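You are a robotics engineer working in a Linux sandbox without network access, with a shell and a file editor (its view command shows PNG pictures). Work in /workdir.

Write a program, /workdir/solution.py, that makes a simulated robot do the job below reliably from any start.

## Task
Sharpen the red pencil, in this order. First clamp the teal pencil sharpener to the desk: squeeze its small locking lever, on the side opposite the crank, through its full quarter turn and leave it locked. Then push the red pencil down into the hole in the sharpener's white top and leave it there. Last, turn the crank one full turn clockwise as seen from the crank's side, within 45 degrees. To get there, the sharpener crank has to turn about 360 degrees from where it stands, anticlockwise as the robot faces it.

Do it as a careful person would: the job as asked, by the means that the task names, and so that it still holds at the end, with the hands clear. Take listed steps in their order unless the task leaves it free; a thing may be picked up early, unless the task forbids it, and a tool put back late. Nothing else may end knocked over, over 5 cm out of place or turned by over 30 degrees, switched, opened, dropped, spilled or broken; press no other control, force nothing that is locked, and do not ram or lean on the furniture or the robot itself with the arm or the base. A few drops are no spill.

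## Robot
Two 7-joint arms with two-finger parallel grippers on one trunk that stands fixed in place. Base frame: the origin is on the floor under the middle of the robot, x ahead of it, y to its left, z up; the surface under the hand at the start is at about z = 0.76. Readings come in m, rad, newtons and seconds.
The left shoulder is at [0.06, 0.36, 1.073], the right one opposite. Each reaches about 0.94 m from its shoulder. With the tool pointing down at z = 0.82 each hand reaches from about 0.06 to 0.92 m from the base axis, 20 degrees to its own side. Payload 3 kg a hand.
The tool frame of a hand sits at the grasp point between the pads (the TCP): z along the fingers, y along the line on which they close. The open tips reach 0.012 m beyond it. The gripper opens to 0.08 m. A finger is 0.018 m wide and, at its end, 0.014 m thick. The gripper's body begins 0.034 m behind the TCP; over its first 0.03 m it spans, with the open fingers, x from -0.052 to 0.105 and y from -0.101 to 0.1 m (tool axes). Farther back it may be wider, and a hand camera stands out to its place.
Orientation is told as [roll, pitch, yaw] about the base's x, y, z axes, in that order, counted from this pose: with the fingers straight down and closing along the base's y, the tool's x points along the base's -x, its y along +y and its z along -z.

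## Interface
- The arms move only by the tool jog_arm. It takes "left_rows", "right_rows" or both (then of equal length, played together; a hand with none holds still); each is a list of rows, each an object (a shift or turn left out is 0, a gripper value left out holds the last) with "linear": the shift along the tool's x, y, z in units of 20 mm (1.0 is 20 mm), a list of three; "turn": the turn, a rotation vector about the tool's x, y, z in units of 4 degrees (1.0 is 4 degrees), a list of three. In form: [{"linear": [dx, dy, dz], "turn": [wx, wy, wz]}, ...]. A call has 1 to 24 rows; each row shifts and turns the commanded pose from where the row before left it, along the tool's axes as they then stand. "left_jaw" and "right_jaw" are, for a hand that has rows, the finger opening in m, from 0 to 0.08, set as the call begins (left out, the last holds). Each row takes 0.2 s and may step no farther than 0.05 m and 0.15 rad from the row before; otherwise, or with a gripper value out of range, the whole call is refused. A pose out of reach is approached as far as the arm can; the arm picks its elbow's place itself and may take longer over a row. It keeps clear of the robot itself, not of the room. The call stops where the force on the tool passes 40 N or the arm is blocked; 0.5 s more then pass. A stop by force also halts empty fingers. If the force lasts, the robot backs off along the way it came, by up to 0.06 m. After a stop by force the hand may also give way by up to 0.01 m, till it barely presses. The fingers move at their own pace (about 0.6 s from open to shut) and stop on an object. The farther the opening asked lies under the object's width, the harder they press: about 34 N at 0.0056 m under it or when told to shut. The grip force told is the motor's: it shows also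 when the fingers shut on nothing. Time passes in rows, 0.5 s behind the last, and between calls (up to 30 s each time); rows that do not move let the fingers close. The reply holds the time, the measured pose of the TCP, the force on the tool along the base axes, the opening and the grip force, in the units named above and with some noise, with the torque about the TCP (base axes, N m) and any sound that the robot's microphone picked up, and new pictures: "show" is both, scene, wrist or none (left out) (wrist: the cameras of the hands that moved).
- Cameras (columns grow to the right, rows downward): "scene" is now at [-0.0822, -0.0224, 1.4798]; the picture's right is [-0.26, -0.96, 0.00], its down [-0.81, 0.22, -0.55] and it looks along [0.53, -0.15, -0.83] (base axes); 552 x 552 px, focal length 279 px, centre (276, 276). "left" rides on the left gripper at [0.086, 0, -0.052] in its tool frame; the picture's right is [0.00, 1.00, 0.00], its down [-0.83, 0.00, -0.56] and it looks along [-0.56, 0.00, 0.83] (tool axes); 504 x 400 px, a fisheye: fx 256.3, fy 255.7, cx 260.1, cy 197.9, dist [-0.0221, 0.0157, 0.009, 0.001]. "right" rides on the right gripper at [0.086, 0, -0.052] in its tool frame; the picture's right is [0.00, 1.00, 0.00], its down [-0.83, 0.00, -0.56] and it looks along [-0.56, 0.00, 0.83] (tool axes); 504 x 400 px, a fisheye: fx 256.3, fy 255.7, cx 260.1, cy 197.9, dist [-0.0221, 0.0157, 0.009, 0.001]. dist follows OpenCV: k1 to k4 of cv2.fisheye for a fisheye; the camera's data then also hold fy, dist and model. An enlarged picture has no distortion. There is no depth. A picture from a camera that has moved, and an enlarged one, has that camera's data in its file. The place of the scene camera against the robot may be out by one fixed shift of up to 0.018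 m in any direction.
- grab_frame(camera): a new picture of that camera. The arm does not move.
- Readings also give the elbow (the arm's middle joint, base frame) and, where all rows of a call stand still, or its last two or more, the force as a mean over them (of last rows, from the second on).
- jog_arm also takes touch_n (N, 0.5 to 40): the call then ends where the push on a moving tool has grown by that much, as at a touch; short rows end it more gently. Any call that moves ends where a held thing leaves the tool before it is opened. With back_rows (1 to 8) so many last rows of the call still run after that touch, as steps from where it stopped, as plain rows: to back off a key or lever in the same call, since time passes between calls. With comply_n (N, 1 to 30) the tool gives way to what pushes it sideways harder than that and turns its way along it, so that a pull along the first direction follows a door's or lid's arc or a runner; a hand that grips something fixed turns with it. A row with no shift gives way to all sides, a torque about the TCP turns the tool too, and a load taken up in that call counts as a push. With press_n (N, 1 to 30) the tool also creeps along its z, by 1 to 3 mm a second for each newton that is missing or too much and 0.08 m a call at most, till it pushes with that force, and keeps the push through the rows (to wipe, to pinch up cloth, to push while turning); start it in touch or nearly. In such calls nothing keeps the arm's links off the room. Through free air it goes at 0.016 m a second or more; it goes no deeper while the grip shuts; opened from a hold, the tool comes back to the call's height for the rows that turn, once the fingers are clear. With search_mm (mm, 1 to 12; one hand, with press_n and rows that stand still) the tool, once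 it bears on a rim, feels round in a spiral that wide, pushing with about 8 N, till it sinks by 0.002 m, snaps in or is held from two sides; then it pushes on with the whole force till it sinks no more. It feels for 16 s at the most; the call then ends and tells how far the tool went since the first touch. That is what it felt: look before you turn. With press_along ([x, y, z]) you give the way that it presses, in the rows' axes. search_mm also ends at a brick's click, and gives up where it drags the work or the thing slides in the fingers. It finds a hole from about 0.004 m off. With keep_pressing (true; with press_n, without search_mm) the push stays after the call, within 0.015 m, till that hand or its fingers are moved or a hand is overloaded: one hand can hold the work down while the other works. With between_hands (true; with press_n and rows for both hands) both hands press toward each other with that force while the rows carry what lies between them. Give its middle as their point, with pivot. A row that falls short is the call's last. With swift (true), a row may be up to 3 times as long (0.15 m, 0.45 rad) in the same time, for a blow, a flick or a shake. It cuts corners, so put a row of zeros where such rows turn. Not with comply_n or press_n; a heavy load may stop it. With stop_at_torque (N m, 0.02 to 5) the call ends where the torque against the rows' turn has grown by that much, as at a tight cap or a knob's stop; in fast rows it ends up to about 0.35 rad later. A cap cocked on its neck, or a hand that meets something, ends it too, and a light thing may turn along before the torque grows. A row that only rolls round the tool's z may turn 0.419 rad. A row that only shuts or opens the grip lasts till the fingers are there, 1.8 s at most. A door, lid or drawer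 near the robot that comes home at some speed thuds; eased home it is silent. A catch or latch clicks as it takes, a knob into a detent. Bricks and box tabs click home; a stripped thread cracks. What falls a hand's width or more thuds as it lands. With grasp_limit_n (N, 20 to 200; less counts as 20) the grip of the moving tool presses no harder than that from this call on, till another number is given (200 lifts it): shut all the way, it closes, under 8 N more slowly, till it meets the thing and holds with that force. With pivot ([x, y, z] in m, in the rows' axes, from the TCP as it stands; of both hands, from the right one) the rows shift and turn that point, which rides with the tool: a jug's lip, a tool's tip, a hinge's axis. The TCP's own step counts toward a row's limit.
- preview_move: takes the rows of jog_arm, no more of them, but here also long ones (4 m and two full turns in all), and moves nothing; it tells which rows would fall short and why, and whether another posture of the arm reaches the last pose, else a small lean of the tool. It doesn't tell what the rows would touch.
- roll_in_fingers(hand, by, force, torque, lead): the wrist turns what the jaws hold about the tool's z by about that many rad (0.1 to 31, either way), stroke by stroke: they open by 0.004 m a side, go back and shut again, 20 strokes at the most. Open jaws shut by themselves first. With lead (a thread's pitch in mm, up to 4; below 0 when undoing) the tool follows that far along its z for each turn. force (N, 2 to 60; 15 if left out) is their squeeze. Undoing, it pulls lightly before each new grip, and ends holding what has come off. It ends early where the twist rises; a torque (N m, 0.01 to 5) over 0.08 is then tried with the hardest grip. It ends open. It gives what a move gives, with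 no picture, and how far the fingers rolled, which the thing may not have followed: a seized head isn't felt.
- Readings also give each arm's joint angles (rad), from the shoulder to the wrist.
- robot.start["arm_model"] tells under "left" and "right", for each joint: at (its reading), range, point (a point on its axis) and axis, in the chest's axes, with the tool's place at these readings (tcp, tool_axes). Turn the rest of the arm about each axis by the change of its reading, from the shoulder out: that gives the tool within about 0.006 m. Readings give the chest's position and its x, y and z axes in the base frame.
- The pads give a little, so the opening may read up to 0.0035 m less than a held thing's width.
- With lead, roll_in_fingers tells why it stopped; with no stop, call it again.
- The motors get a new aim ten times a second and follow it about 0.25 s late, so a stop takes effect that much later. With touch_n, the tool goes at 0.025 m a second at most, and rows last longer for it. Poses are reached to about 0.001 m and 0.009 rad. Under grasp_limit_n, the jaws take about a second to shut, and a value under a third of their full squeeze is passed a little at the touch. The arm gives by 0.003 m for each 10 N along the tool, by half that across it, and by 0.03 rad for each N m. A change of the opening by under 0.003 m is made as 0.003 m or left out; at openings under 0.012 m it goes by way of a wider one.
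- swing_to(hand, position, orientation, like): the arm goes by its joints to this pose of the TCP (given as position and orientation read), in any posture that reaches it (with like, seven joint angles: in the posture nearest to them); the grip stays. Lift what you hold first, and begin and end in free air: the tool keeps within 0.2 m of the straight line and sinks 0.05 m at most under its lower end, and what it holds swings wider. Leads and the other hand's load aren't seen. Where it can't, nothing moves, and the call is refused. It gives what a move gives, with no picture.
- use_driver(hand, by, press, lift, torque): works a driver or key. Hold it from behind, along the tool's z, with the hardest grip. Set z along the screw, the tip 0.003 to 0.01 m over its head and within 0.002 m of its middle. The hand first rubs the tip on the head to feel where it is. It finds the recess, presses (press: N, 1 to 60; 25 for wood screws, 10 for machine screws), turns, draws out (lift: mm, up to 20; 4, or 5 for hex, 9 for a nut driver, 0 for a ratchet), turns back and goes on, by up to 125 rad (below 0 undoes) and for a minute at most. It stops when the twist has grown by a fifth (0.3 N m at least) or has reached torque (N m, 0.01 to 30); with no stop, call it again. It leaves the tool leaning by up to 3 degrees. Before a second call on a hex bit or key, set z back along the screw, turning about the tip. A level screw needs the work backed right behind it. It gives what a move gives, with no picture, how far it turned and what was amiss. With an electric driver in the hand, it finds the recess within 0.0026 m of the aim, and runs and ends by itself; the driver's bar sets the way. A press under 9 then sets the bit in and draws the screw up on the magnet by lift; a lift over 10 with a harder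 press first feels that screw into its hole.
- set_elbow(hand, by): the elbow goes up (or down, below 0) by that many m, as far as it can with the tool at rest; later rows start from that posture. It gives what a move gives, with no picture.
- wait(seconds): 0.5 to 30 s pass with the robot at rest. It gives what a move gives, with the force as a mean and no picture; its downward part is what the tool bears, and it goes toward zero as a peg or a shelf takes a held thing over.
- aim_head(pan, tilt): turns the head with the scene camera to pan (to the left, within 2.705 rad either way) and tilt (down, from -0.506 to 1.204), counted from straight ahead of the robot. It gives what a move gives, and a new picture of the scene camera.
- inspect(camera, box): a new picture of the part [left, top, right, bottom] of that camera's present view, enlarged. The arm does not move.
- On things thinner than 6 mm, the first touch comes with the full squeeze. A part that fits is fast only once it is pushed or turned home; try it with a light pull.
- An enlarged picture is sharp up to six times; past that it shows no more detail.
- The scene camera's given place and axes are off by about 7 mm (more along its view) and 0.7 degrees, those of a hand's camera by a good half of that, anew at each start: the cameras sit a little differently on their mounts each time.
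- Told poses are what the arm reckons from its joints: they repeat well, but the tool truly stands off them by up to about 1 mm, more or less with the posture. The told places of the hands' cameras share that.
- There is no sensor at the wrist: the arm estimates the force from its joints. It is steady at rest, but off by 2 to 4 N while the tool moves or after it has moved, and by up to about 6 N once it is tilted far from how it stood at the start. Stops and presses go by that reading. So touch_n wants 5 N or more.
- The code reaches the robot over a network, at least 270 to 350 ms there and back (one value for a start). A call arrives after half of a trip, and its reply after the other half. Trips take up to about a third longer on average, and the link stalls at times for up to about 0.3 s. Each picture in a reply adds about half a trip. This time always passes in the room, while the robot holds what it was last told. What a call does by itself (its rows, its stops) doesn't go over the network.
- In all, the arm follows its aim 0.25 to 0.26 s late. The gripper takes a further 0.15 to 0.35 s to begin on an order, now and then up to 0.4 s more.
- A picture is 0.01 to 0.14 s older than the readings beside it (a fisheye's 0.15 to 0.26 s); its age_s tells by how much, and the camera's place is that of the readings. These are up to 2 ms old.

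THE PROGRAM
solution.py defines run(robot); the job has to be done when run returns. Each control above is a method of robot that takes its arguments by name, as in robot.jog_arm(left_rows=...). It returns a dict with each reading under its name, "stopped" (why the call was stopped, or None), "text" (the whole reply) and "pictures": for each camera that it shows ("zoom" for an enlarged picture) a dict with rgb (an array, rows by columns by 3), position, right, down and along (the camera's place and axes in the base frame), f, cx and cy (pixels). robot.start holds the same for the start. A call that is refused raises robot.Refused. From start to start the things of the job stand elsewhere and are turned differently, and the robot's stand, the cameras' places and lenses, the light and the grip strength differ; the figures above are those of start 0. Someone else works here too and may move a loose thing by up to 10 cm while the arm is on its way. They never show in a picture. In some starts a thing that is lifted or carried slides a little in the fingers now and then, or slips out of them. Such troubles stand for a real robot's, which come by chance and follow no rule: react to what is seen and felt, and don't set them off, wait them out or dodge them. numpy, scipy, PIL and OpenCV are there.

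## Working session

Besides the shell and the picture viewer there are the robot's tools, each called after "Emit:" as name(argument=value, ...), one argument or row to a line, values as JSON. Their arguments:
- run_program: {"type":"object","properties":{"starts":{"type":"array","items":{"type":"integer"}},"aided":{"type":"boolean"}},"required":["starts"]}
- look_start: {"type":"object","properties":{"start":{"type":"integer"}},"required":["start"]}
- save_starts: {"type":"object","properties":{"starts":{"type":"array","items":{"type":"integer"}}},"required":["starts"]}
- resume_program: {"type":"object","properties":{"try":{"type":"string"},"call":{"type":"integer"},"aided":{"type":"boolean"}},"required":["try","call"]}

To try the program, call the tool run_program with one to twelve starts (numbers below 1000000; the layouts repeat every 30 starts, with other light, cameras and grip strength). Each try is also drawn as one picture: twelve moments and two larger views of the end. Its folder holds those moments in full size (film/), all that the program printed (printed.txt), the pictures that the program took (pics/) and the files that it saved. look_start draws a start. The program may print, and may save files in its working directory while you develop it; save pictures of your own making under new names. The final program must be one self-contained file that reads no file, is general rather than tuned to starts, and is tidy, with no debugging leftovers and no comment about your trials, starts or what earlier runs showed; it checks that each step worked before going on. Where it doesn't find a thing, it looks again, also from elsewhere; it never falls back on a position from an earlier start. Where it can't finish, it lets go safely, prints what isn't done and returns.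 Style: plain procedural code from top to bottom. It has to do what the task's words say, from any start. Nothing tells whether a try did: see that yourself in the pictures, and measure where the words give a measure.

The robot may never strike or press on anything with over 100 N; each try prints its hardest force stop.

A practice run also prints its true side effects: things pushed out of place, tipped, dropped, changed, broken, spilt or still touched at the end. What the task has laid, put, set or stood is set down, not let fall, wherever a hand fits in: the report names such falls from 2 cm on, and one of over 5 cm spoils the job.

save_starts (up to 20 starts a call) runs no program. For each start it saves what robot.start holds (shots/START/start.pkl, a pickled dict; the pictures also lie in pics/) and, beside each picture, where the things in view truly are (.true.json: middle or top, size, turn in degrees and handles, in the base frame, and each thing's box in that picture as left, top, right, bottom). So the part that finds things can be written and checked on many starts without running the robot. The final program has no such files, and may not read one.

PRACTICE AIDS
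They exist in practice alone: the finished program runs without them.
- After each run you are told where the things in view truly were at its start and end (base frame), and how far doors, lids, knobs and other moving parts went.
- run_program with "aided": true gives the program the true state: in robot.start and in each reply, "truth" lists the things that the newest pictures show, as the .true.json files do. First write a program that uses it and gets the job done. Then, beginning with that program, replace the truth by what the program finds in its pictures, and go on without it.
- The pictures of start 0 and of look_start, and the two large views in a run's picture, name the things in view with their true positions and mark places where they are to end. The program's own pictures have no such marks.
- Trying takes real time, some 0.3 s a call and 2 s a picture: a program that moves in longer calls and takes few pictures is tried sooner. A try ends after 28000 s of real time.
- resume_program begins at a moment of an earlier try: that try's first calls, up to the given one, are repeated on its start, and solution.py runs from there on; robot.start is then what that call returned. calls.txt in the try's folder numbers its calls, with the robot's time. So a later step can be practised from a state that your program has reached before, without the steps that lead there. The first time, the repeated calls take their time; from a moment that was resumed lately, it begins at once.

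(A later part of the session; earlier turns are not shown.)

Emit:
run_program(
  starts=[360,361,362,363,364,365,366,367,368,369],
)

```text
start 360: the program ran to its end; ended at 554 s after 234 calls; force stops 0; side effects: none; picture: runs/049_start360/film.png
truly, at the start (base frame, m): suction lever middle [0.575, -0.057, 0.803], turned to 0.0 degrees (shut 0.0, open 90.0); coloured pencil middle [0.407, 0.075, 0.763], turned -155.0 degrees; sharpener hole top [0.617, -0.072, 0.845], turned 71.0 degrees; sharpener crank middle [0.666, -0.089, 0.851], turned to 0.0 degrees (shut 0.0, open 360.0); desk lamp middle [0.865, 0.025, 0.988], turned -20.0 degrees; reading record card middle [0.56, -0.345, 0.76], turned -90.0 degrees; rubber stamp middle [0.67, -0.27, 0.799], turned -78.0 degrees; pencil sharpener middle [0.617, -0.072, 0.82], turned 71.0 degrees; coloured pencil middle [0.45, -0.451, 0.763], turned 90.0 degrees; notepad middle [0.56, -0.49, 0.764], turned -88.0 degrees; scribbled card middle [0.6, 0.26, 0.76], its own corners [[0.544, 0.309, 0.76], [0.583, 0.188, 0.76], [0.656, 0.211, 0.76], [0.617, 0.332, 0.76]], 100% lying open; dial middle [0.74, -0.16, 0.808], turned to 0.0 degrees (shut 0.0, open 355.0); shavings tray middle [0.613, -0.082, 0.789], turned 71.0 degrees; ink pad middle [0.734, -0.37, 0.767], turned 0.0 degrees; coin middle [0.68, -0.46, 0.761], turned 0.0 degrees; reading timer middle [0.74, -0.16, 0.777], turned -90.0 degrees
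truly, at the end (base frame, m): suction lever middle [0.533, -0.092, 0.782], turned to 90.0 degrees (shut 0.0, open 90.0); coloured pencil middle [0.574, -0.075, 0.919], turned 30.0 degrees; sharpener hole top [0.578, -0.072, 0.845], turned 88.0 degrees; sharpener crank middle [0.63, -0.077, 0.85], turned to 350.8 degrees (shut 0.0, open 360.0); the mystery of the old mill cover middle [0.462, 0.468, 0.804], turned to -0.0 degrees (shut 0.0, open 178.0); coloured pencil middle [0.45, -0.451, 0.763], turned 90.0 degrees; coloured pencil middle [0.38, -0.501, 0.763], turned 90.0 degrees; paperback book middle [0.462, 0.468, 0.799], turned -49.0 degrees; hattie and the kite cover middle [0.46, 0.466, 0.794], turned to -0.0 degrees (shut 0.0, open 178.0); tied bunch of flowers middle [0.326, 0.658, 0.993], turned 0.0 degrees; paperback book middle [0.46, 0.466, 0.787], turned -49.0 degrees; paperback book middle [0.46, 0.466, 0.778], turned -49.0 degrees; puzzle club cover middle [0.459, 0.465, 0.775], turned to -0.0 degrees (shut 0.0, open 178.0); paperback book middle [0.459, 0.465, 0.772], turned -48.0 degrees; the lilac summer cover middle [0.458, 0.464, 0.769], turned to -0.0 degrees (shut 0.0, open 178.0); paperback book middle [0.457, 0.464, 0.764], turned -49.0 degrees
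truly, parts that move: suction lever turns from 0 (shut) to 90 (open) degrees: 0 at the start, 0 to 90 on the way, 90 at the end; sharpener crank turns from 0 (shut) to 360 (open) degrees: 0 at the start, -2.5 to 351 on the way, 350.8 at the end; dial turns from 0 (shut) to 355 (open) degrees: 0 at the start, 0 to 0 on the way, 0 at the end; the mystery of the old mill cover turns from 0 (shut) to 178 (open) degrees: -0 at the start, -0 to -0 on the way, -0 at the end; hattie and the kite cover turns from 0 (shut) to 178 (open) degrees: -0 at the start, -0 to -0 on the way, -0 at the end; puzzle club cover turns from 0 (shut) to 178 (open) degrees: -0 at the start, -0 to -0 on the way, -0 at the end; the lilac summer cover turns from 0 (shut) to 178 (open) degrees: -0 at the start, -0 to -0 on the way, -0 at the end; winding key turns from 0 (shut) to 1440 (open) degrees: -0 at the start, -0 to -0 on the way, -0 at the end
Done: the sharpener is clamped, the pencil is in and the crank has made its turn.

start 361: the program ran to its end; ended at 542 s after 234 calls; force stops 0; side effects: none; picture: runs/049_start361/film.png
truly, at the start (base frame, m): suction lever middle [0.68, -0.117, 0.803], turned to 0.0 degrees (shut 0.0, open 90.0); coloured pencil middle [0.415, -0.289, 0.763], turned -111.0 degrees; sharpener hole top [0.636, -0.126, 0.845], turned -79.0 degrees; sharpener crank middle [0.585, -0.136, 0.851], turned to 0.0 degrees (shut 0.0, open 360.0); rubber stamp middle [0.67, -0.27, 0.799], turned -78.0 degrees; reading record card middle [0.56, -0.345, 0.76], turned -90.0 degrees; pencil sharpener middle [0.636, -0.126, 0.82], turned -79.0 degrees; notepad middle [0.56, -0.49, 0.764], turned -88.0 degrees; scribbled card middle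 [0.6, 0.26, 0.76], its own corners [[0.544, 0.309, 0.76], [0.583, 0.188, 0.76], [0.656, 0.211, 0.76], [0.617, 0.332, 0.76]], 100% lying open; ink pad middle [0.734, -0.37, 0.767], turned 0.0 degrees; music box lid middle [0.699, -0.6, 0.85], turned to -0.0 degrees (shut 0.0, open 100.0); coin middle [0.68, -0.46, 0.761], turned 0.0 degrees; coloured pencil middle [0.45, -0.451, 0.763], turned 90.0 degrees; dial middle [0.74, -0.16, 0.808], turned to 0.0 degrees (shut 0.0, open 355.0); desk lamp middle [0.865, 0.025, 0.988], turned -20.0 degrees; shavings tray middle [0.634, -0.115, 0.789], turned -79.0 degrees
truly, at the end (base frame, m): suction lever middle [0.638, -0.06, 0.782], turned to 90.0 degrees (shut 0.0, open 90.0); coloured pencil middle [0.614, -0.097, 0.918], turned -154.0 degrees; sharpener hole top [0.608, -0.099, 0.845], turned -63.0 degrees; sharpener crank middle [0.56, -0.12, 0.85], turned to 351.1 degrees (shut 0.0, open 360.0); the mystery of the old mill cover middle [0.462, 0.468, 0.804], turned to -0.0 degrees (shut 0.0, open 178.0); coloured pencil middle [0.45, -0.451, 0.763], turned 90.0 degrees; coloured pencil middle [0.38, -0.501, 0.763], turned 90.0 degrees; paperback book middle [0.462, 0.468, 0.799], turned -49.0 degrees; hattie and the kite cover middle [0.46, 0.466, 0.794], turned to -0.0 degrees (shut 0.0, open 178.0); tied bunch of flowers middle [0.326, 0.658, 0.993], turned 0.0 degrees; paperback book middle [0.46, 0.466, 0.787], turned -49.0 degrees; paperback book middle [0.46, 0.466, 0.778], turned -49.0 degrees; puzzle club cover middle [0.459, 0.465, 0.775], turned to -0.0 degrees (shut 0.0, open 178.0); paperback book middle [0.459, 0.465, 0.772], turned -48.0 degrees; the lilac summer cover middle [0.458, 0.464, 0.769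], turned to -0.0 degrees (shut 0.0, open 178.0); paperback book middle [0.457, 0.464, 0.764], turned -49.0 degrees
truly, parts that move: suction lever turns from 0 (shut) to 90 (open) degrees: 0 at the start, 0 to 90 on the way, 90 at the end; sharpener crank turns from 0 (shut) to 360 (open) degrees: 0 at the start, 0 to 351.2 on the way, 351.1 at the end; music box lid turns from 0 (shut) to 100 (open) degrees: -0 at the start, -0 to -0 on the way, -0 at the end; dial turns from 0 (shut) to 355 (open) degrees: 0 at the start, 0 to 0 on the way, 0 at the end; the mystery of the old mill cover turns from 0 (shut) to 178 (open) degrees: -0 at the start, -0 to -0 on the way, -0 at the end; hattie and the kite cover turns from 0 (shut) to 178 (open) degrees: -0 at the start, -0 to -0 on the way, -0 at the end; puzzle club cover turns from 0 (shut) to 178 (open) degrees: -0 at the start, -0 to -0 on the way, -0 at the end; the lilac summer cover turns from 0 (shut) to 178 (open) degrees: -0 at the start, -0 to -0 on the way, -0 at the end
Done: the sharpener is clamped, the pencil is in and the crank has made its turn.

start 362: the program ran to its end; ended at 479 s after 210 calls; force stops 0; side effects: none; picture: runs/049_start362/film.png
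truly, at the start (base frame, m): suction lever middle [0.631, 0.045, 0.803], turned to 0.0 degrees (shut 0.0, open 90.0); coloured pencil middle [0.328, -0.179, 0.763], turned 156.0 degrees; sharpener hole top [0.637, 0.089, 0.845], turned 173.0 degrees; sharpener crank middle [0.644, 0.141, 0.851], turned to 0.0 degrees (shut 0.0, open 360.0); reading record card middle [0.56, -0.295, 0.76], turned -90.0 degrees; rubber stamp middle [0.67, -0.22, 0.799], turned -78.0 degrees; coloured pencil middle [0.45, -0.401, 0.763], turned 90.0 degrees; dial middle [0.74, -0.11, 0.808], turned to 0.0 degrees (shut 0.0, open 355.0); notepad middle [0.56, -0.44, 0.764], turned -88.0 degrees; scribbled card middle [0.6, 0.31, 0.76], its own corners [[0.544, 0.359, 0.76], [0.583, 0.238, 0.76], [0.656, 0.261, 0.76], [0.617, 0.382, 0.76]], 100% lying open; ink pad middle [0.734, -0.32, 0.767], turned 0.0 degrees; the mystery of the old mill cover middle [0.462, 0.518, 0.804], turned to -0.0 degrees (shut 0.0, open 178.0); reading timer middle [0.74, -0.11, 0.777], turned -90.0 degrees; paperback book middle [0.462, 0.518, 0.799], turned -49.0 degrees; coin middle [0.68, -0.41, 0.761], turned 0.0 degrees; coloured pencil middle [0.38, -0.451, 0.763], turned 90.0 degrees
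truly, at the end (base frame, m): suction lever middle [0.652, 0.042, 0.782], turned to 90.0 degrees (shut 0.0, open 90.0); coloured pencil middle [0.638, 0.09, 0.919], turned -69.0 degrees; sharpener hole top [0.637, 0.089, 0.845], turned 173.0 degrees; sharpener crank middle [0.648, 0.14, 0.85], turned to 347.4 degrees (shut 0.0, open 360.0); coloured pencil middle [0.38, -0.451, 0.763], turned 90.0 degrees; coloured pencil middle [0.45, -0.401, 0.763], turned 90.0 degrees; the mystery of the old mill cover middle [0.462, 0.518, 0.804], turned to -0.0 degrees (shut 0.0, open 178.0); paperback book middle [0.462, 0.518, 0.799], turned -49.0 degrees; hattie and the kite cover middle [0.46, 0.516, 0.794], turned to -0.0 degrees (shut 0.0, open 178.0); paperback book middle [0.46, 0.516, 0.787], turned -49.0 degrees; notepad middle [0.56, -0.44, 0.764], turned -88.0 degrees; paperback book middle [0.46, 0.516, 0.778], turned -49.0 degrees; felt board eraser middle [0.555, -0.56, 0.776], turned 8.0 degrees; paperback book middle [0.459, 0.515, 0.772], turned -48.0 degrees; the lilac summer cover middle [0.458, 0.514, 0.769], turned to -0.0 degrees (shut 0.0, open 178.0); paperback book middle [0.457, 0.514, 0.764], turned -49.0 degrees
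truly, parts that move: suction lever turns from 0 (shut) to 90 (open) degrees: 0 at the start, 0 to 90 on the way, 90 at the end; sharpener crank turns from 0 (shut) to 360 (open) degrees: 0 at the start, -0.6 to 347.6 on the way, 347.4 at the end; dial turns from 0 (shut) to 355 (open) degrees: 0 at the start, 0 to 0 on the way, 0 at the end; the mystery of the old mill cover turns from 0 (shut) to 178 (open) degrees: -0 at the start, -0 to -0 on the way, -0 at the end; hattie and the kite cover turns from 0 (shut) to 178 (open) degrees: -0 at the start, -0 to -0 on the way, -0 at the end; puzzle club cover turns from 0 (shut) to 178 (open) degrees: -0 at the start, -0 to -0 on the way, -0 at the end; the lilac summer cover turns from 0 (shut) to 178 (open) degrees: -0 at the start, -0 to -0 on the way, -0 at the end; winding key turns from 0 (shut) to 1440 (open) degrees: -0 at the start, -0 to -0 on the way, -0 at the end
Done: the sharpener is clamped, the pencil is in and the crank has made its turn.

start 363: the program ran to its end; ended at 520 s after 229 calls; force stops 0; side effects: none; picture: runs/049_start363/film.png
truly, at the start (base frame, m): suction lever middle [0.627, -0.045, 0.803], turned to 0.0 degrees (shut 0.0, open 90.0); coloured pencil middle [0.39, 0.052, 0.763], turned -156.0 degrees; sharpener hole top [0.658, -0.013, 0.845], turned 136.0 degrees; sharpener crank middle [0.694, 0.024, 0.851], turned to 0.0 degrees (shut 0.0, open 360.0); rubber stamp middle [0.72, -0.32, 0.799], turned -78.0 degrees; scribbled card middle [0.65, 0.21, 0.76], its own corners [[0.594, 0.259, 0.76], [0.633, 0.138, 0.76], [0.706, 0.161, 0.76], [0.667, 0.282, 0.76]], 100% lying open; the mystery of the old mill cover middle [0.512, 0.418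, 0.804], turned to -0.0 degrees (shut 0.0, open 178.0); paperback book middle [0.512, 0.418, 0.799], turned -49.0 degrees; reading record card middle [0.61, -0.395, 0.76], turned -90.0 degrees; hattie and the kite cover middle [0.51, 0.416, 0.794], turned to -0.0 degrees (shut 0.0, open 178.0); dial middle [0.79, -0.21, 0.808], turned to 0.0 degrees (shut 0.0, open 355.0); paperback book middle [0.51, 0.416, 0.787], turned -49.0 degrees; paperback book middle [0.51, 0.416, 0.778], turned -49.0 degrees; puzzle club cover middle [0.509, 0.415, 0.775], turned to -0.0 degrees (shut 0.0, open 178.0); paperback book middle [0.509, 0.415, 0.772], turned -48.0 degrees; pencil sharpener middle [0.658, -0.013, 0.82], turned 136.0 degrees
truly, at the end (base frame, m): suction lever middle [0.641, -0.06, 0.782], turned to 90.0 degrees (shut 0.0, open 90.0); coloured pencil middle [0.654, -0.011, 0.919], turned -22.0 degrees; sharpener hole top [0.658, -0.013, 0.845], turned 135.0 degrees; sharpener crank middle [0.696, 0.022, 0.85], turned to 353.6 degrees (shut 0.0, open 360.0); tied bunch of flowers middle [0.376, 0.608, 0.993], turned 0.0 degrees; the mystery of the old mill cover middle [0.512, 0.418, 0.804], turned to -0.0 degrees (shut 0.0, open 178.0); paperback book middle [0.512, 0.418, 0.799], turned -49.0 degrees; hattie and the kite cover middle [0.51, 0.416, 0.794], turned to -0.0 degrees (shut 0.0, open 178.0); paperback book middle [0.51, 0.416, 0.787], turned -49.0 degrees; paperback book middle [0.51, 0.416, 0.778], turned -49.0 degrees; puzzle club cover middle [0.509, 0.415, 0.775], turned to -0.0 degrees (shut 0.0, open 178.0); paperback book middle [0.509, 0.415, 0.772], turned -48.0 degrees; coloured pencil middle [0.43, -0.551, 0.763], turned 90.0 degrees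; the lilac summer cover middle [0.508, 0.414, 0.769], turned to -0.0 degrees (shut 0.0, open 178.0); coloured pencil middle [0.5, -0.501, 0.763], turned 90.0 degrees; paperback book middle [0.507, 0.414, 0.764], turned -49.0 degrees
truly, parts that move: suction lever turns from 0 (shut) to 90 (open) degrees: 0 at the start, 0 to 90 on the way, 90 at the end; sharpener crank turns from 0 (shut) to 360 (open) degrees: 0 at the start, 0 to 353.7 on the way, 353.6 at the end; the mystery of the old mill cover turns from 0 (shut) to 178 (open) degrees: -0 at the start, -0 to -0 on the way, -0 at the end; hattie and the kite cover turns from 0 (shut) to 178 (open) degrees: -0 at the start, -0 to -0 on the way, -0 at the end; dial turns from 0 (shut) to 355 (open) degrees: 0 at the start, 0 to 0 on the way, 0 at the end; puzzle club cover turns from 0 (shut) to 178 (open) degrees: -0 at the start, -0 to -0 on the way, -0 at the end; the lilac summer cover turns from 0 (shut) to 178 (open) degrees: -0 at the start, -0 to -0 on the way, -0 at the end; the secret orchard cover turns from 0 (shut) to 178 (open) degrees: -0 at the start, -0 to -0 on the way, -0 at the end
Setback: the sharpener is no longer where it was
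Done: the sharpener is clamped, the pencil is in and the crank has made its turn.

start 364: the program ran to its end; ended at 459 s after 203 calls; force stops 0; side effects: none; picture: runs/049_start364/film.png
truly, at the start (base frame, m): suction lever middle [0.6, 0.195, 0.803], turned to 0.0 degrees (shut 0.0, open 90.0); coloured pencil middle [0.423, 0.178, 0.763], turned 107.0 degrees; sharpener hole top [0.6, 0.15, 0.845], turned 0.0 degrees; sharpener crank middle [0.6, 0.098, 0.851], turned to 0.0 degrees (shut 0.0, open 360.0); pencil sharpener middle [0.6, 0.15, 0.82], turned 0.0 degrees; the mystery of the old mill cover middle [0.462, 0.518, 0.804], turned to -0.0 degrees (shut 0.0, open 178.0); paperback book middle [0.462, 0.518, 0.799], turned -49.0 degrees; scribbled card middle [0.6, 0.31, 0.76], its own corners [[0.544, 0.359, 0.76], [0.583, 0.238, 0.76], [0.656, 0.261, 0.76], [0.617, 0.382, 0.76]], 100% lying open; hattie and the kite cover middle [0.46, 0.516, 0.794], turned to -0.0 degrees (shut 0.0, open 178.0); paperback book middle [0.46, 0.516, 0.787], turned -49.0 degrees; paperback book middle [0.46, 0.516, 0.778], turned -49.0 degrees; puzzle club cover middle [0.459, 0.515, 0.775], turned to -0.0 degrees (shut 0.0, open 178.0); shavings tray middle [0.589, 0.15, 0.789], turned 0.0 degrees; paperback book middle [0.459, 0.515, 0.772], turned -48.0 degrees; the lilac summer cover middle [0.458, 0.514, 0.769], turned to -0.0 degrees (shut 0.0, open 178.0); paperback book middle [0.457, 0.514, 0.764], turned -49.0 degrees
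truly, at the end (base frame, m): suction lever middle [0.579, 0.195, 0.782], turned to 90.0 degrees (shut 0.0, open 90.0); coloured pencil middle [0.602, 0.145, 0.919], turned 113.0 degrees; sharpener hole top [0.6, 0.15, 0.845], turned 0.0 degrees; sharpener crank middle [0.598, 0.098, 0.85], turned to 353.8 degrees (shut 0.0, open 360.0); coloured pencil middle [0.38, -0.451, 0.763], turned 90.0 degrees; coloured pencil middle [0.45, -0.401, 0.763], turned 90.0 degrees; the mystery of the old mill cover middle [0.462, 0.518, 0.804], turned to -0.0 degrees (shut 0.0, open 178.0); paperback book middle [0.462, 0.518, 0.799], turned -49.0 degrees; hattie and the kite cover middle [0.46, 0.516, 0.794], turned to -0.0 degrees (shut 0.0, open 178.0); paperback book middle [0.46, 0.516, 0.787], turned -49.0 degrees; notepad middle [0.56, -0.44, 0.764], turned -88.0 degrees; pencil sharpener middle [0.6, 0.15, 0.82], turned 0.0 degrees; paperback book middle [0.46, 0.516, 0.778], turned -49.0 degrees; paperback book middle [0.459, 0.515, 0.772], turned -48.0 degrees; felt board eraser middle [0.555, -0.56, 0.776], turned 8.0 degrees; the lilac summer cover middle [0.458, 0.514, 0.769], turned to -0.0 degrees (shut 0.0, open 178.0)
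truly, parts that move: suction lever turns from 0 (shut) to 90 (open) degrees: 0 at the start, 0 to 90 on the way, 90 at the end; sharpener crank turns from 0 (shut) to 360 (open) degrees: 0 at the start, 0 to 353.9 on the way, 353.8 at the end; the mystery of the old mill cover turns from 0 (shut) to 178 (open) degrees: -0 at the start, -0 to -0 on the way, -0 at the end; hattie and the kite cover turns from 0 (shut) to 178 (open) degrees: -0 at the start, -0 to -0 on the way, -0 at the end; puzzle club cover turns from 0 (shut) to 178 (open) degrees: -0 at the start, -0 to -0 on the way, -0 at the end; the lilac summer cover turns from 0 (shut) to 178 (open) degrees: -0 at the start, -0 to -0 on the way, -0 at the end; dial turns from 0 (shut) to 355 (open) degrees: 0 at the start, 0 to 0 on the way, 0 at the end; winding key turns from 0 (shut) to 1440 (open) degrees: -0 at the start, -0 to -0 on the way, -0 at the end
Done: the sharpener is clamped, the pencil is in and the crank has made its turn.

start 365: the program ran to its end; ended at 468 s after 209 calls; force stops 0; side effects: none; picture: runs/049_start365/film.png
truly, at the start (base frame, m): suction lever middle [0.646, 0.038, 0.803], turned to 0.0 degrees (shut 0.0, open 90.0); coloured pencil middle [0.283, 0.0, 0.763], turned 117.0 degrees; sharpener hole top [0.609, 0.013, 0.845], turned -56.0 degrees; sharpener crank middle [0.566, -0.016, 0.851], turned to 0.0 degrees (shut 0.0, open 360.0); the mystery of the old mill cover middle [0.462, 0.468, 0.804], turned to -0.0 degrees (shut 0.0, open 178.0); paperback book middle [0.462, 0.468, 0.799], turned -49.0 degrees; hattie and the kite cover middle [0.46, 0.466, 0.794], turned to -0.0 degrees (shut 0.0, open 178.0); paperback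 book middle [0.46, 0.466, 0.787], turned -49.0 degrees; pencil sharpener middle [0.609, 0.013, 0.82], turned -56.0 degrees; paperback book middle [0.46, 0.466, 0.778], turned -49.0 degrees; scribbled card middle [0.6, 0.26, 0.76], its own corners [[0.544, 0.309, 0.76], [0.583, 0.188, 0.76], [0.656, 0.211, 0.76], [0.617, 0.332, 0.76]], 100% lying open; puzzle club cover middle [0.459, 0.465, 0.775], turned to -0.0 degrees (shut 0.0, open 178.0); paperback book middle [0.459, 0.465, 0.772], turned -48.0 degrees; the lilac summer cover middle [0.458, 0.464, 0.769], turned to -0.0 degrees (shut 0.0, open 178.0); paperback book middle [0.457, 0.464, 0.764], turned -49.0 degrees; rubber stamp middle [0.67, -0.27, 0.799], turned -78.0 degrees
truly, at the end (base frame, m): suction lever middle [0.634, 0.056, 0.782], turned to 90.0 degrees (shut 0.0, open 90.0); coloured pencil middle [0.615, 0.012, 0.918], turned 167.0 degrees; sharpener hole top [0.609, 0.013, 0.845], turned -55.0 degrees; sharpener crank middle [0.563, -0.012, 0.85], turned to 345.0 degrees (shut 0.0, open 360.0); the mystery of the old mill cover middle [0.462, 0.468, 0.804], turned to -0.0 degrees (shut 0.0, open 178.0); coloured pencil middle [0.45, -0.451, 0.763], turned 90.0 degrees; coloured pencil middle [0.38, -0.501, 0.763], turned 90.0 degrees; paperback book middle [0.462, 0.468, 0.799], turned -49.0 degrees; hattie and the kite cover middle [0.46, 0.466, 0.794], turned to -0.0 degrees (shut 0.0, open 178.0); tied bunch of flowers middle [0.326, 0.658, 0.993], turned 0.0 degrees; paperback book middle [0.46, 0.466, 0.787], turned -49.0 degrees; paperback book middle [0.46, 0.466, 0.778], turned -49.0 degrees; puzzle club cover middle [0.459, 0.465, 0.775], turned to -0.0 degrees (shut 0.0, open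 178.0); paperback book middle [0.459, 0.465, 0.772], turned -48.0 degrees; the lilac summer cover middle [0.458, 0.464, 0.769], turned to -0.0 degrees (shut 0.0, open 178.0); paperback book middle [0.457, 0.464, 0.764], turned -49.0 degrees
truly, parts that move: suction lever turns from 0 (shut) to 90 (open) degrees: 0 at the start, 0 to 90 on the way, 90 at the end; sharpener crank turns from 0 (shut) to 360 (open) degrees: 0 at the start, -0.6 to 345.2 on the way, 345 at the end; the mystery of the old mill cover turns from 0 (shut) to 178 (open) degrees: -0 at the start, -0 to -0 on the way, -0 at the end; hattie and the kite cover turns from 0 (shut) to 178 (open) degrees: -0 at the start, -0 to -0 on the way, -0 at the end; puzzle club cover turns from 0 (shut) to 178 (open) degrees: -0 at the start, -0 to -0 on the way, -0 at the end; the lilac summer cover turns from 0 (shut) to 178 (open) degrees: -0 at the start, -0 to -0 on the way, -0 at the end; dial turns from 0 (shut) to 355 (open) degrees: 0 at the start, 0 to 0 on the way, 0 at the end; winding key turns from 0 (shut) to 1440 (open) degrees: -0 at the start, -0 to -0 on the way, -0 at the end
Done: the sharpener is clamped, the pencil is in and the crank has made its turn.

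start 366: the program ran to its end; ended at 546 s after 234 calls; force stops 0; side effects: none; picture: runs/049_start366/film.png
truly, at the start (base frame, m): suction lever middle [0.641, 0.04, 0.803], turned to 0.0 degrees (shut 0.0, open 90.0); coloured pencil middle [0.381, 0.046, 0.763], turned 114.0 degrees; sharpener hole top [0.681, 0.06, 0.845], turned 117.0 degrees; sharpener crank middle [0.728, 0.083, 0.851], turned to 0.0 degrees (shut 0.0, open 360.0); rubber stamp middle [0.72, -0.32, 0.799], turned -78.0 degrees; dial middle [0.79, -0.21, 0.808], turned to 0.0 degrees (shut 0.0, open 355.0); pencil sharpener middle [0.681, 0.06, 0.82], turned 117.0 degrees; reading record card middle [0.61, -0.395, 0.76], turned -90.0 degrees; reading timer middle [0.79, -0.21, 0.777], turned -90.0 degrees; scribbled card middle [0.65, 0.21, 0.76], its own corners [[0.594, 0.259, 0.76], [0.633, 0.138, 0.76], [0.706, 0.161, 0.76], [0.667, 0.282, 0.76]], 100% lying open; the mystery of the old mill cover middle [0.512, 0.418, 0.804], turned to -0.0 degrees (shut 0.0, open 178.0); paperback book middle [0.512, 0.418, 0.799], turned -49.0 degrees; hattie and the kite cover middle [0.51, 0.416, 0.794], turned to -0.0 degrees (shut 0.0, open 178.0); shavings tray middle [0.686, 0.05, 0.789], turned 117.0 degrees; paperback book middle [0.51, 0.416, 0.787], turned -49.0 degrees; paperback book middle [0.51, 0.416, 0.778], turned -49.0 degrees
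truly, at the end (base frame, m): suction lever middle [0.612, 0.021, 0.782], turned to 90.0 degrees (shut 0.0, open 90.0); coloured pencil middle [0.64, 0.057, 0.919], turned 49.0 degrees; sharpener hole top [0.643, 0.06, 0.845], turned 116.0 degrees; sharpener crank middle [0.691, 0.081, 0.85], turned to 353.4 degrees (shut 0.0, open 360.0); tied bunch of flowers middle [0.376, 0.608, 0.993], turned 0.0 degrees; the mystery of the old mill cover middle [0.512, 0.418, 0.804], turned to -0.0 degrees (shut 0.0, open 178.0); paperback book middle [0.512, 0.418, 0.799], turned -49.0 degrees; hattie and the kite cover middle [0.51, 0.416, 0.794], turned to -0.0 degrees (shut 0.0, open 178.0); paperback book middle [0.51, 0.416, 0.787], turned -49.0 degrees; paperback book middle [0.51, 0.416, 0.778], turned -49.0 degrees; puzzle club cover middle [0.509, 0.415, 0.775], turned to -0.0 degrees (shut 0.0, open 178.0); coloured pencil middle [0.43, -0.551, 0.763], turned 90.0 degrees; paperback book middle [0.509, 0.415, 0.772], turned -48.0 degrees; coloured pencil middle [0.5, -0.501, 0.763], turned 90.0 degrees; the lilac summer cover middle [0.508, 0.414, 0.769], turned to -0.0 degrees (shut 0.0, open 178.0); paperback book middle [0.507, 0.414, 0.764], turned -49.0 degrees
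truly, parts that move: suction lever turns from 0 (shut) to 90 (open) degrees: 0 at the start, 0 to 90 on the way, 90 at the end; sharpener crank turns from 0 (shut) to 360 (open) degrees: 0 at the start, -1.9 to 353.6 on the way, 353.4 at the end; dial turns from 0 (shut) to 355 (open) degrees: 0 at the start, 0 to 0 on the way, 0 at the end; the mystery of the old mill cover turns from 0 (shut) to 178 (open) degrees: -0 at the start, -0 to -0 on the way, -0 at the end; hattie and the kite cover turns from 0 (shut) to 178 (open) degrees: -0 at the start, -0 to -0 on the way, -0 at the end; puzzle club cover turns from 0 (shut) to 178 (open) degrees: -0 at the start, -0 to -0 on the way, -0 at the end; the lilac summer cover turns from 0 (shut) to 178 (open) degrees: -0 at the start, -0 to -0 on the way, -0 at the end; desk lamp switch slides from 0 (shut) to 2 (open) mm: -0 at the start, -0 to -0 on the way, -0 at the end
Done: the sharpener is clamped, the pencil is in and the crank has made its turn.

start 367: the program ran to its end; ended at 470 s after 207 calls; force stops 0; side effects: none; picture: runs/049_start367/film.png
truly, at the start (base frame, m): suction lever middle [0.635, 0.077, 0.803], turned to 0.0 degrees (shut 0.0, open 90.0); coloured pencil middle [0.377, -0.273, 0.763], turned -94.0 degrees; sharpener hole top [0.594, 0.058, 0.845], turned -65.0 degrees; sharpener crank middle [0.547, 0.036, 0.851], turned to 0.0 degrees (shut 0.0, open 360.0); rubber stamp middle [0.67, -0.27, 0.799], turned -78.0 degrees; dial middle [0.74, -0.16, 0.808], turned to 0.0 degrees (shut 0.0, open 355.0); scribbled card middle [0.6, 0.26, 0.76], its own corners [[0.544, 0.309, 0.76], [0.583, 0.188, 0.76], [0.656, 0.211, 0.76], [0.617, 0.332, 0.76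]], 100% lying open; the mystery of the old mill cover middle [0.462, 0.468, 0.804], turned to -0.0 degrees (shut 0.0, open 178.0); paperback book middle [0.462, 0.468, 0.799], turned -49.0 degrees; hattie and the kite cover middle [0.46, 0.466, 0.794], turned to -0.0 degrees (shut 0.0, open 178.0); paperback book middle [0.46, 0.466, 0.787], turned -49.0 degrees; pencil sharpener middle [0.594, 0.058, 0.82], turned -65.0 degrees; reading timer middle [0.74, -0.16, 0.777], turned -90.0 degrees; paperback book middle [0.46, 0.466, 0.778], turned -49.0 degrees; puzzle club cover middle [0.459, 0.465, 0.775], turned to -0.0 degrees (shut 0.0, open 178.0); paperback book middle [0.459, 0.465, 0.772], turned -48.0 degrees
truly, at the end (base frame, m): suction lever middle [0.625, 0.096, 0.782], turned to 90.0 degrees (shut 0.0, open 90.0); coloured pencil middle [0.595, 0.052, 0.919], turned 110.0 degrees; sharpener hole top [0.593, 0.058, 0.845], turned -64.0 degrees; sharpener crank middle [0.545, 0.039, 0.85], turned to 348.8 degrees (shut 0.0, open 360.0); the mystery of the old mill cover middle [0.462, 0.468, 0.804], turned to -0.0 degrees (shut 0.0, open 178.0); coloured pencil middle [0.45, -0.451, 0.763], turned 90.0 degrees; paperback book middle [0.462, 0.468, 0.799], turned -49.0 degrees; coloured pencil middle [0.38, -0.501, 0.763], turned 90.0 degrees; hattie and the kite cover middle [0.46, 0.466, 0.794], turned to -0.0 degrees (shut 0.0, open 178.0); tied bunch of flowers middle [0.326, 0.658, 0.993], turned 0.0 degrees; paperback book middle [0.46, 0.466, 0.787], turned -49.0 degrees; paperback book middle [0.46, 0.466, 0.778], turned -49.0 degrees; puzzle club cover middle [0.459, 0.465, 0.775], turned to -0.0 degrees (shut 0.0, open 178.0); paperback book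 middle [0.459, 0.465, 0.772], turned -48.0 degrees; the lilac summer cover middle [0.458, 0.464, 0.769], turned to -0.0 degrees (shut 0.0, open 178.0); paperback book middle [0.457, 0.464, 0.764], turned -49.0 degrees
truly, parts that move: suction lever turns from 0 (shut) to 90 (open) degrees: 0 at the start, 0 to 90 on the way, 90 at the end; sharpener crank turns from 0 (shut) to 360 (open) degrees: 0 at the start, -0.8 to 349 on the way, 348.8 at the end; dial turns from 0 (shut) to 355 (open) degrees: 0 at the start, 0 to 0 on the way, 0 at the end; the mystery of the old mill cover turns from 0 (shut) to 178 (open) degrees: -0 at the start, -0 to -0 on the way, -0 at the end; hattie and the kite cover turns from 0 (shut) to 178 (open) degrees: -0 at the start, -0 to -0 on the way, -0 at the end; puzzle club cover turns from 0 (shut) to 178 (open) degrees: -0 at the start, -0 to -0 on the way, -0 at the end; the lilac summer cover turns from 0 (shut) to 178 (open) degrees: -0 at the start, -0 to -0 on the way, -0 at the end; winding key turns from 0 (shut) to 1440 (open) degrees: -0 at the start, -0 to -0 on the way, -0 at the end
Done: the sharpener is clamped, the pencil is in and the crank has made its turn.

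start 368: the program ran to its end; ended at 554 s after 240 calls; force stops 0; side effects: none; picture: runs/049_start368/film.png
truly, at the start (base frame, m): suction lever middle [0.616, 0.003, 0.803], turned to 0.0 degrees (shut 0.0, open 90.0); coloured pencil middle [0.381, -0.026, 0.763], turned -28.0 degrees; sharpener hole top [0.623, -0.041, 0.845], turned 9.0 degrees; sharpener crank middle [0.631, -0.092, 0.851], turned to 0.0 degrees (shut 0.0, open 360.0); reading record card middle [0.56, -0.295, 0.76], turned -90.0 degrees; coloured pencil middle [0.45, -0.401, 0.763], turned 90.0 degrees; rubber stamp middle [0.67, -0.22, 0.799], turned -78.0 degrees; notepad middle [0.56, -0.44, 0.764], turned -88.0 degrees; pencil sharpener middle [0.623, -0.041, 0.82], turned 9.0 degrees; coloured pencil middle [0.38, -0.451, 0.763], turned 90.0 degrees; coin middle [0.68, -0.41, 0.761], turned 0.0 degrees; music box lid middle [0.699, -0.55, 0.85], turned to -0.0 degrees (shut 0.0, open 100.0); ink pad middle [0.734, -0.32, 0.767], turned 0.0 degrees; shavings tray middle [0.612, -0.043, 0.789], turned 9.0 degrees; winding key middle [0.628, -0.55, 0.796], turned to -0.0 degrees (shut 0.0, open 1440.0); dial middle [0.74, -0.11, 0.808], turned to 0.0 degrees (shut 0.0, open 355.0)
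truly, at the end (base frame, m): suction lever middle [0.588, 0.035, 0.782], turned to 90.0 degrees (shut 0.0, open 90.0); coloured pencil middle [0.597, -0.014, 0.919], turned 98.0 degrees; sharpener hole top [0.597, -0.014, 0.845], turned -15.0 degrees; sharpener crank middle [0.581, -0.064, 0.85], turned to 354.1 degrees (shut 0.0, open 360.0); coloured pencil middle [0.38, -0.451, 0.763], turned 90.0 degrees; coloured pencil middle [0.45, -0.401, 0.763], turned 90.0 degrees; the mystery of the old mill cover middle [0.462, 0.518, 0.804], turned to -0.0 degrees (shut 0.0, open 178.0); paperback book middle [0.462, 0.518, 0.799], turned -49.0 degrees; hattie and the kite cover middle [0.46, 0.516, 0.794], turned to -0.0 degrees (shut 0.0, open 178.0); paperback book middle [0.46, 0.516, 0.787], turned -49.0 degrees; notepad middle [0.56, -0.44, 0.764], turned -88.0 degrees; paperback book middle [0.46, 0.516, 0.778], turned -49.0 degrees; felt board eraser middle [0.555, -0.56, 0.776], turned 8.0 degrees; paperback book middle [0.459, 0.515, 0.772], turned -48.0 degrees; the lilac summer cover middle [0.458, 0.514, 0.769], turned to -0.0 degrees (shut 0.0, open 178.0); paperback book middle [0.457, 0.514, 0.764], turned -49.0 degrees
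truly, parts that move: suction lever turns from 0 (shut) to 90 (open) degrees: 0 at the start, 0 to 90 on the way, 90 at the end; sharpener crank turns from 0 (shut) to 360 (open) degrees: 0 at the start, -1 to 354.2 on the way, 354.1 at the end; music box lid turns from 0 (shut) to 100 (open) degrees: -0 at the start, -0 to -0 on the way, -0 at the end; winding key turns from 0 (shut) to 1440 (open) degrees: -0 at the start, -0 to -0 on the way, -0 at the end; dial turns from 0 (shut) to 355 (open) degrees: 0 at the start, 0 to 0 on the way, 0 at the end; the mystery of the old mill cover turns from 0 (shut) to 178 (open) degrees: -0 at the start, -0 to -0 on the way, -0 at the end; hattie and the kite cover turns from 0 (shut) to 178 (open) degrees: -0 at the start, -0 to -0 on the way, -0 at the end; puzzle club cover turns from 0 (shut) to 178 (open) degrees: -0 at the start, -0 to -0 on the way, -0 at the end
Done: the sharpener is clamped, the pencil is in and the crank has made its turn.

start 369: the program ran to its end; ended at 519 s after 230 calls; force stops 0; side effects: none; picture: runs/049_start369/film.png
truly, at the start (base frame, m): suction lever middle [0.677, 0.058, 0.803], turned to 0.0 degrees (shut 0.0, open 90.0); coloured pencil middle [0.264, -0.08, 0.763], turned -103.0 degrees; sharpener hole top [0.635, 0.043, 0.845], turned -70.0 degrees; sharpener crank middle [0.586, 0.025, 0.851], turned to 0.0 degrees (shut 0.0, open 360.0); rubber stamp middle [0.67, -0.22, 0.799], turned -78.0 degrees; dial middle [0.74, -0.11, 0.808], turned to 0.0 degrees (shut 0.0, open 355.0); reading record card middle [0.56, -0.295, 0.76], turned -90.0 degrees; reading timer middle [0.74, -0.11, 0.777], turned -90.0 degrees; pencil sharpener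 middle [0.635, 0.043, 0.82], turned -70.0 degrees; ink pad middle [0.734, -0.32, 0.767], turned 0.0 degrees; scribbled card middle [0.6, 0.31, 0.76], its own corners [[0.544, 0.359, 0.76], [0.583, 0.238, 0.76], [0.656, 0.261, 0.76], [0.617, 0.382, 0.76]], 100% lying open; shavings tray middle [0.631, 0.053, 0.789], turned -70.0 degrees; coin middle [0.68, -0.41, 0.761], turned 0.0 degrees; notepad middle [0.56, -0.44, 0.764], turned -88.0 degrees; ink pad lid middle [0.81, -0.32, 0.772], turned to 180.0 degrees (shut 0.0, open 180.0); coloured pencil middle [0.45, -0.401, 0.763], turned 90.0 degrees
truly, at the end (base frame, m): suction lever middle [0.669, 0.078, 0.782], turned to 90.0 degrees (shut 0.0, open 90.0); coloured pencil middle [0.631, 0.039, 0.919], turned 42.0 degrees; sharpener hole top [0.635, 0.042, 0.845], turned -69.0 degrees; sharpener crank middle [0.585, 0.027, 0.85], turned to 350.9 degrees (shut 0.0, open 360.0); coloured pencil middle [0.38, -0.451, 0.763], turned 90.0 degrees; coloured pencil middle [0.45, -0.401, 0.763], turned 90.0 degrees; the mystery of the old mill cover middle [0.462, 0.518, 0.804], turned to -0.0 degrees (shut 0.0, open 178.0); paperback book middle [0.462, 0.518, 0.799], turned -49.0 degrees; hattie and the kite cover middle [0.46, 0.516, 0.794], turned to -0.0 degrees (shut 0.0, open 178.0); notepad middle [0.56, -0.44, 0.764], turned -88.0 degrees; paperback book middle [0.46, 0.516, 0.787], turned -49.0 degrees; paperback book middle [0.46, 0.516, 0.778], turned -49.0 degrees; puzzle club cover middle [0.459, 0.515, 0.775], turned to -0.0 degrees (shut 0.0, open 178.0); felt board eraser middle [0.555, -0.56, 0.776], turned 8.0 degrees; paperback book middle [0.459, 0.515, 0.772], turned -48.0 degrees; the lilac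 summer cover middle [0.458, 0.514, 0.769], turned to -0.0 degrees (shut 0.0, open 178.0)
truly, parts that move: suction lever turns from 0 (shut) to 90 (open) degrees: 0 at the start, 0 to 90 on the way, 90 at the end; sharpener crank turns from 0 (shut) to 360 (open) degrees: 0 at the start, -1.3 to 351.1 on the way, 350.9 at the end; dial turns from 0 (shut) to 355 (open) degrees: 0 at the start, 0 to 0 on the way, 0 at the end; ink pad lid turns from 0 (shut) to 180 (open) degrees: 180 at the start, 180 to 180 on the way, 180 at the end; the mystery of the old mill cover turns from 0 (shut) to 178 (open) degrees: -0 at the start, -0 to -0 on the way, -0 at the end; hattie and the kite cover turns from 0 (shut) to 178 (open) degrees: -0 at the start, -0 to -0 on the way, -0 at the end; puzzle club cover turns from 0 (shut) to 178 (open) degrees: -0 at the start, -0 to -0 on the way, -0 at the end; the lilac summer cover turns from 0 (shut) to 178 (open) degrees: -0 at the start, -0 to -0 on the way, -0 at the end
Setback: the left arm was stopped on its way: stopped in row 4 (left hand): the held thing left the tool; the commanded pose is now the measured one
Done: the sharpener is clamped, the pencil is in and the crank has made its turn.
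```

```bash
cd /workdir && wc -l solution.py && python chk.py; md5sum solution.py; ls
```

```text
1392 solution.py
unused top {'run'}
['arms', 'chest', 'crank', 'doubted', 'f', 'last', 'lenses', 'lever', 'missed', 'now', 'offsets', 'position', 'rgb', 'robot', 'room', 'sharpener', 'solids', 'unseen']
[]
long []
1d4e34a8f9bb377416a18cceec20dfc6  solution.py
__pycache__
an0.py
an1.py
an2.py
an3.py
an4.py
build.sh
chk.py
dat.py
dbg.txt
e1.py
e2.py
e3.py
e4.py
e5.py
e6.py
e7.py
e8.py
ed.py
final_045.py
ld.py
lib0.py
meas.py
meas2.py
mont.py
mp.py
o1.txt
o2.txt
pics
prof.py
runs
shots
solution.py
src
src_old1
src_old2
src_old3
src_old4
src_old5
start0
t1.py
t10.py
t11.py
t12.py
t13.py
t14.py
t15.py
t16.py
t17.py
t18.py
t19.py
t2.py
t20.py
t21.py
t22.py
t23.py
t24.py
t25.py
t26.py
t27.py
t28.py
t29.py
t3.py
t30.py
t31.py
t32.py
t33.py
t34.py
t4.py
t5.py
t6.py
t7.py
t8.py
t9.py
tab.py
tr.py
v
zm.py
```

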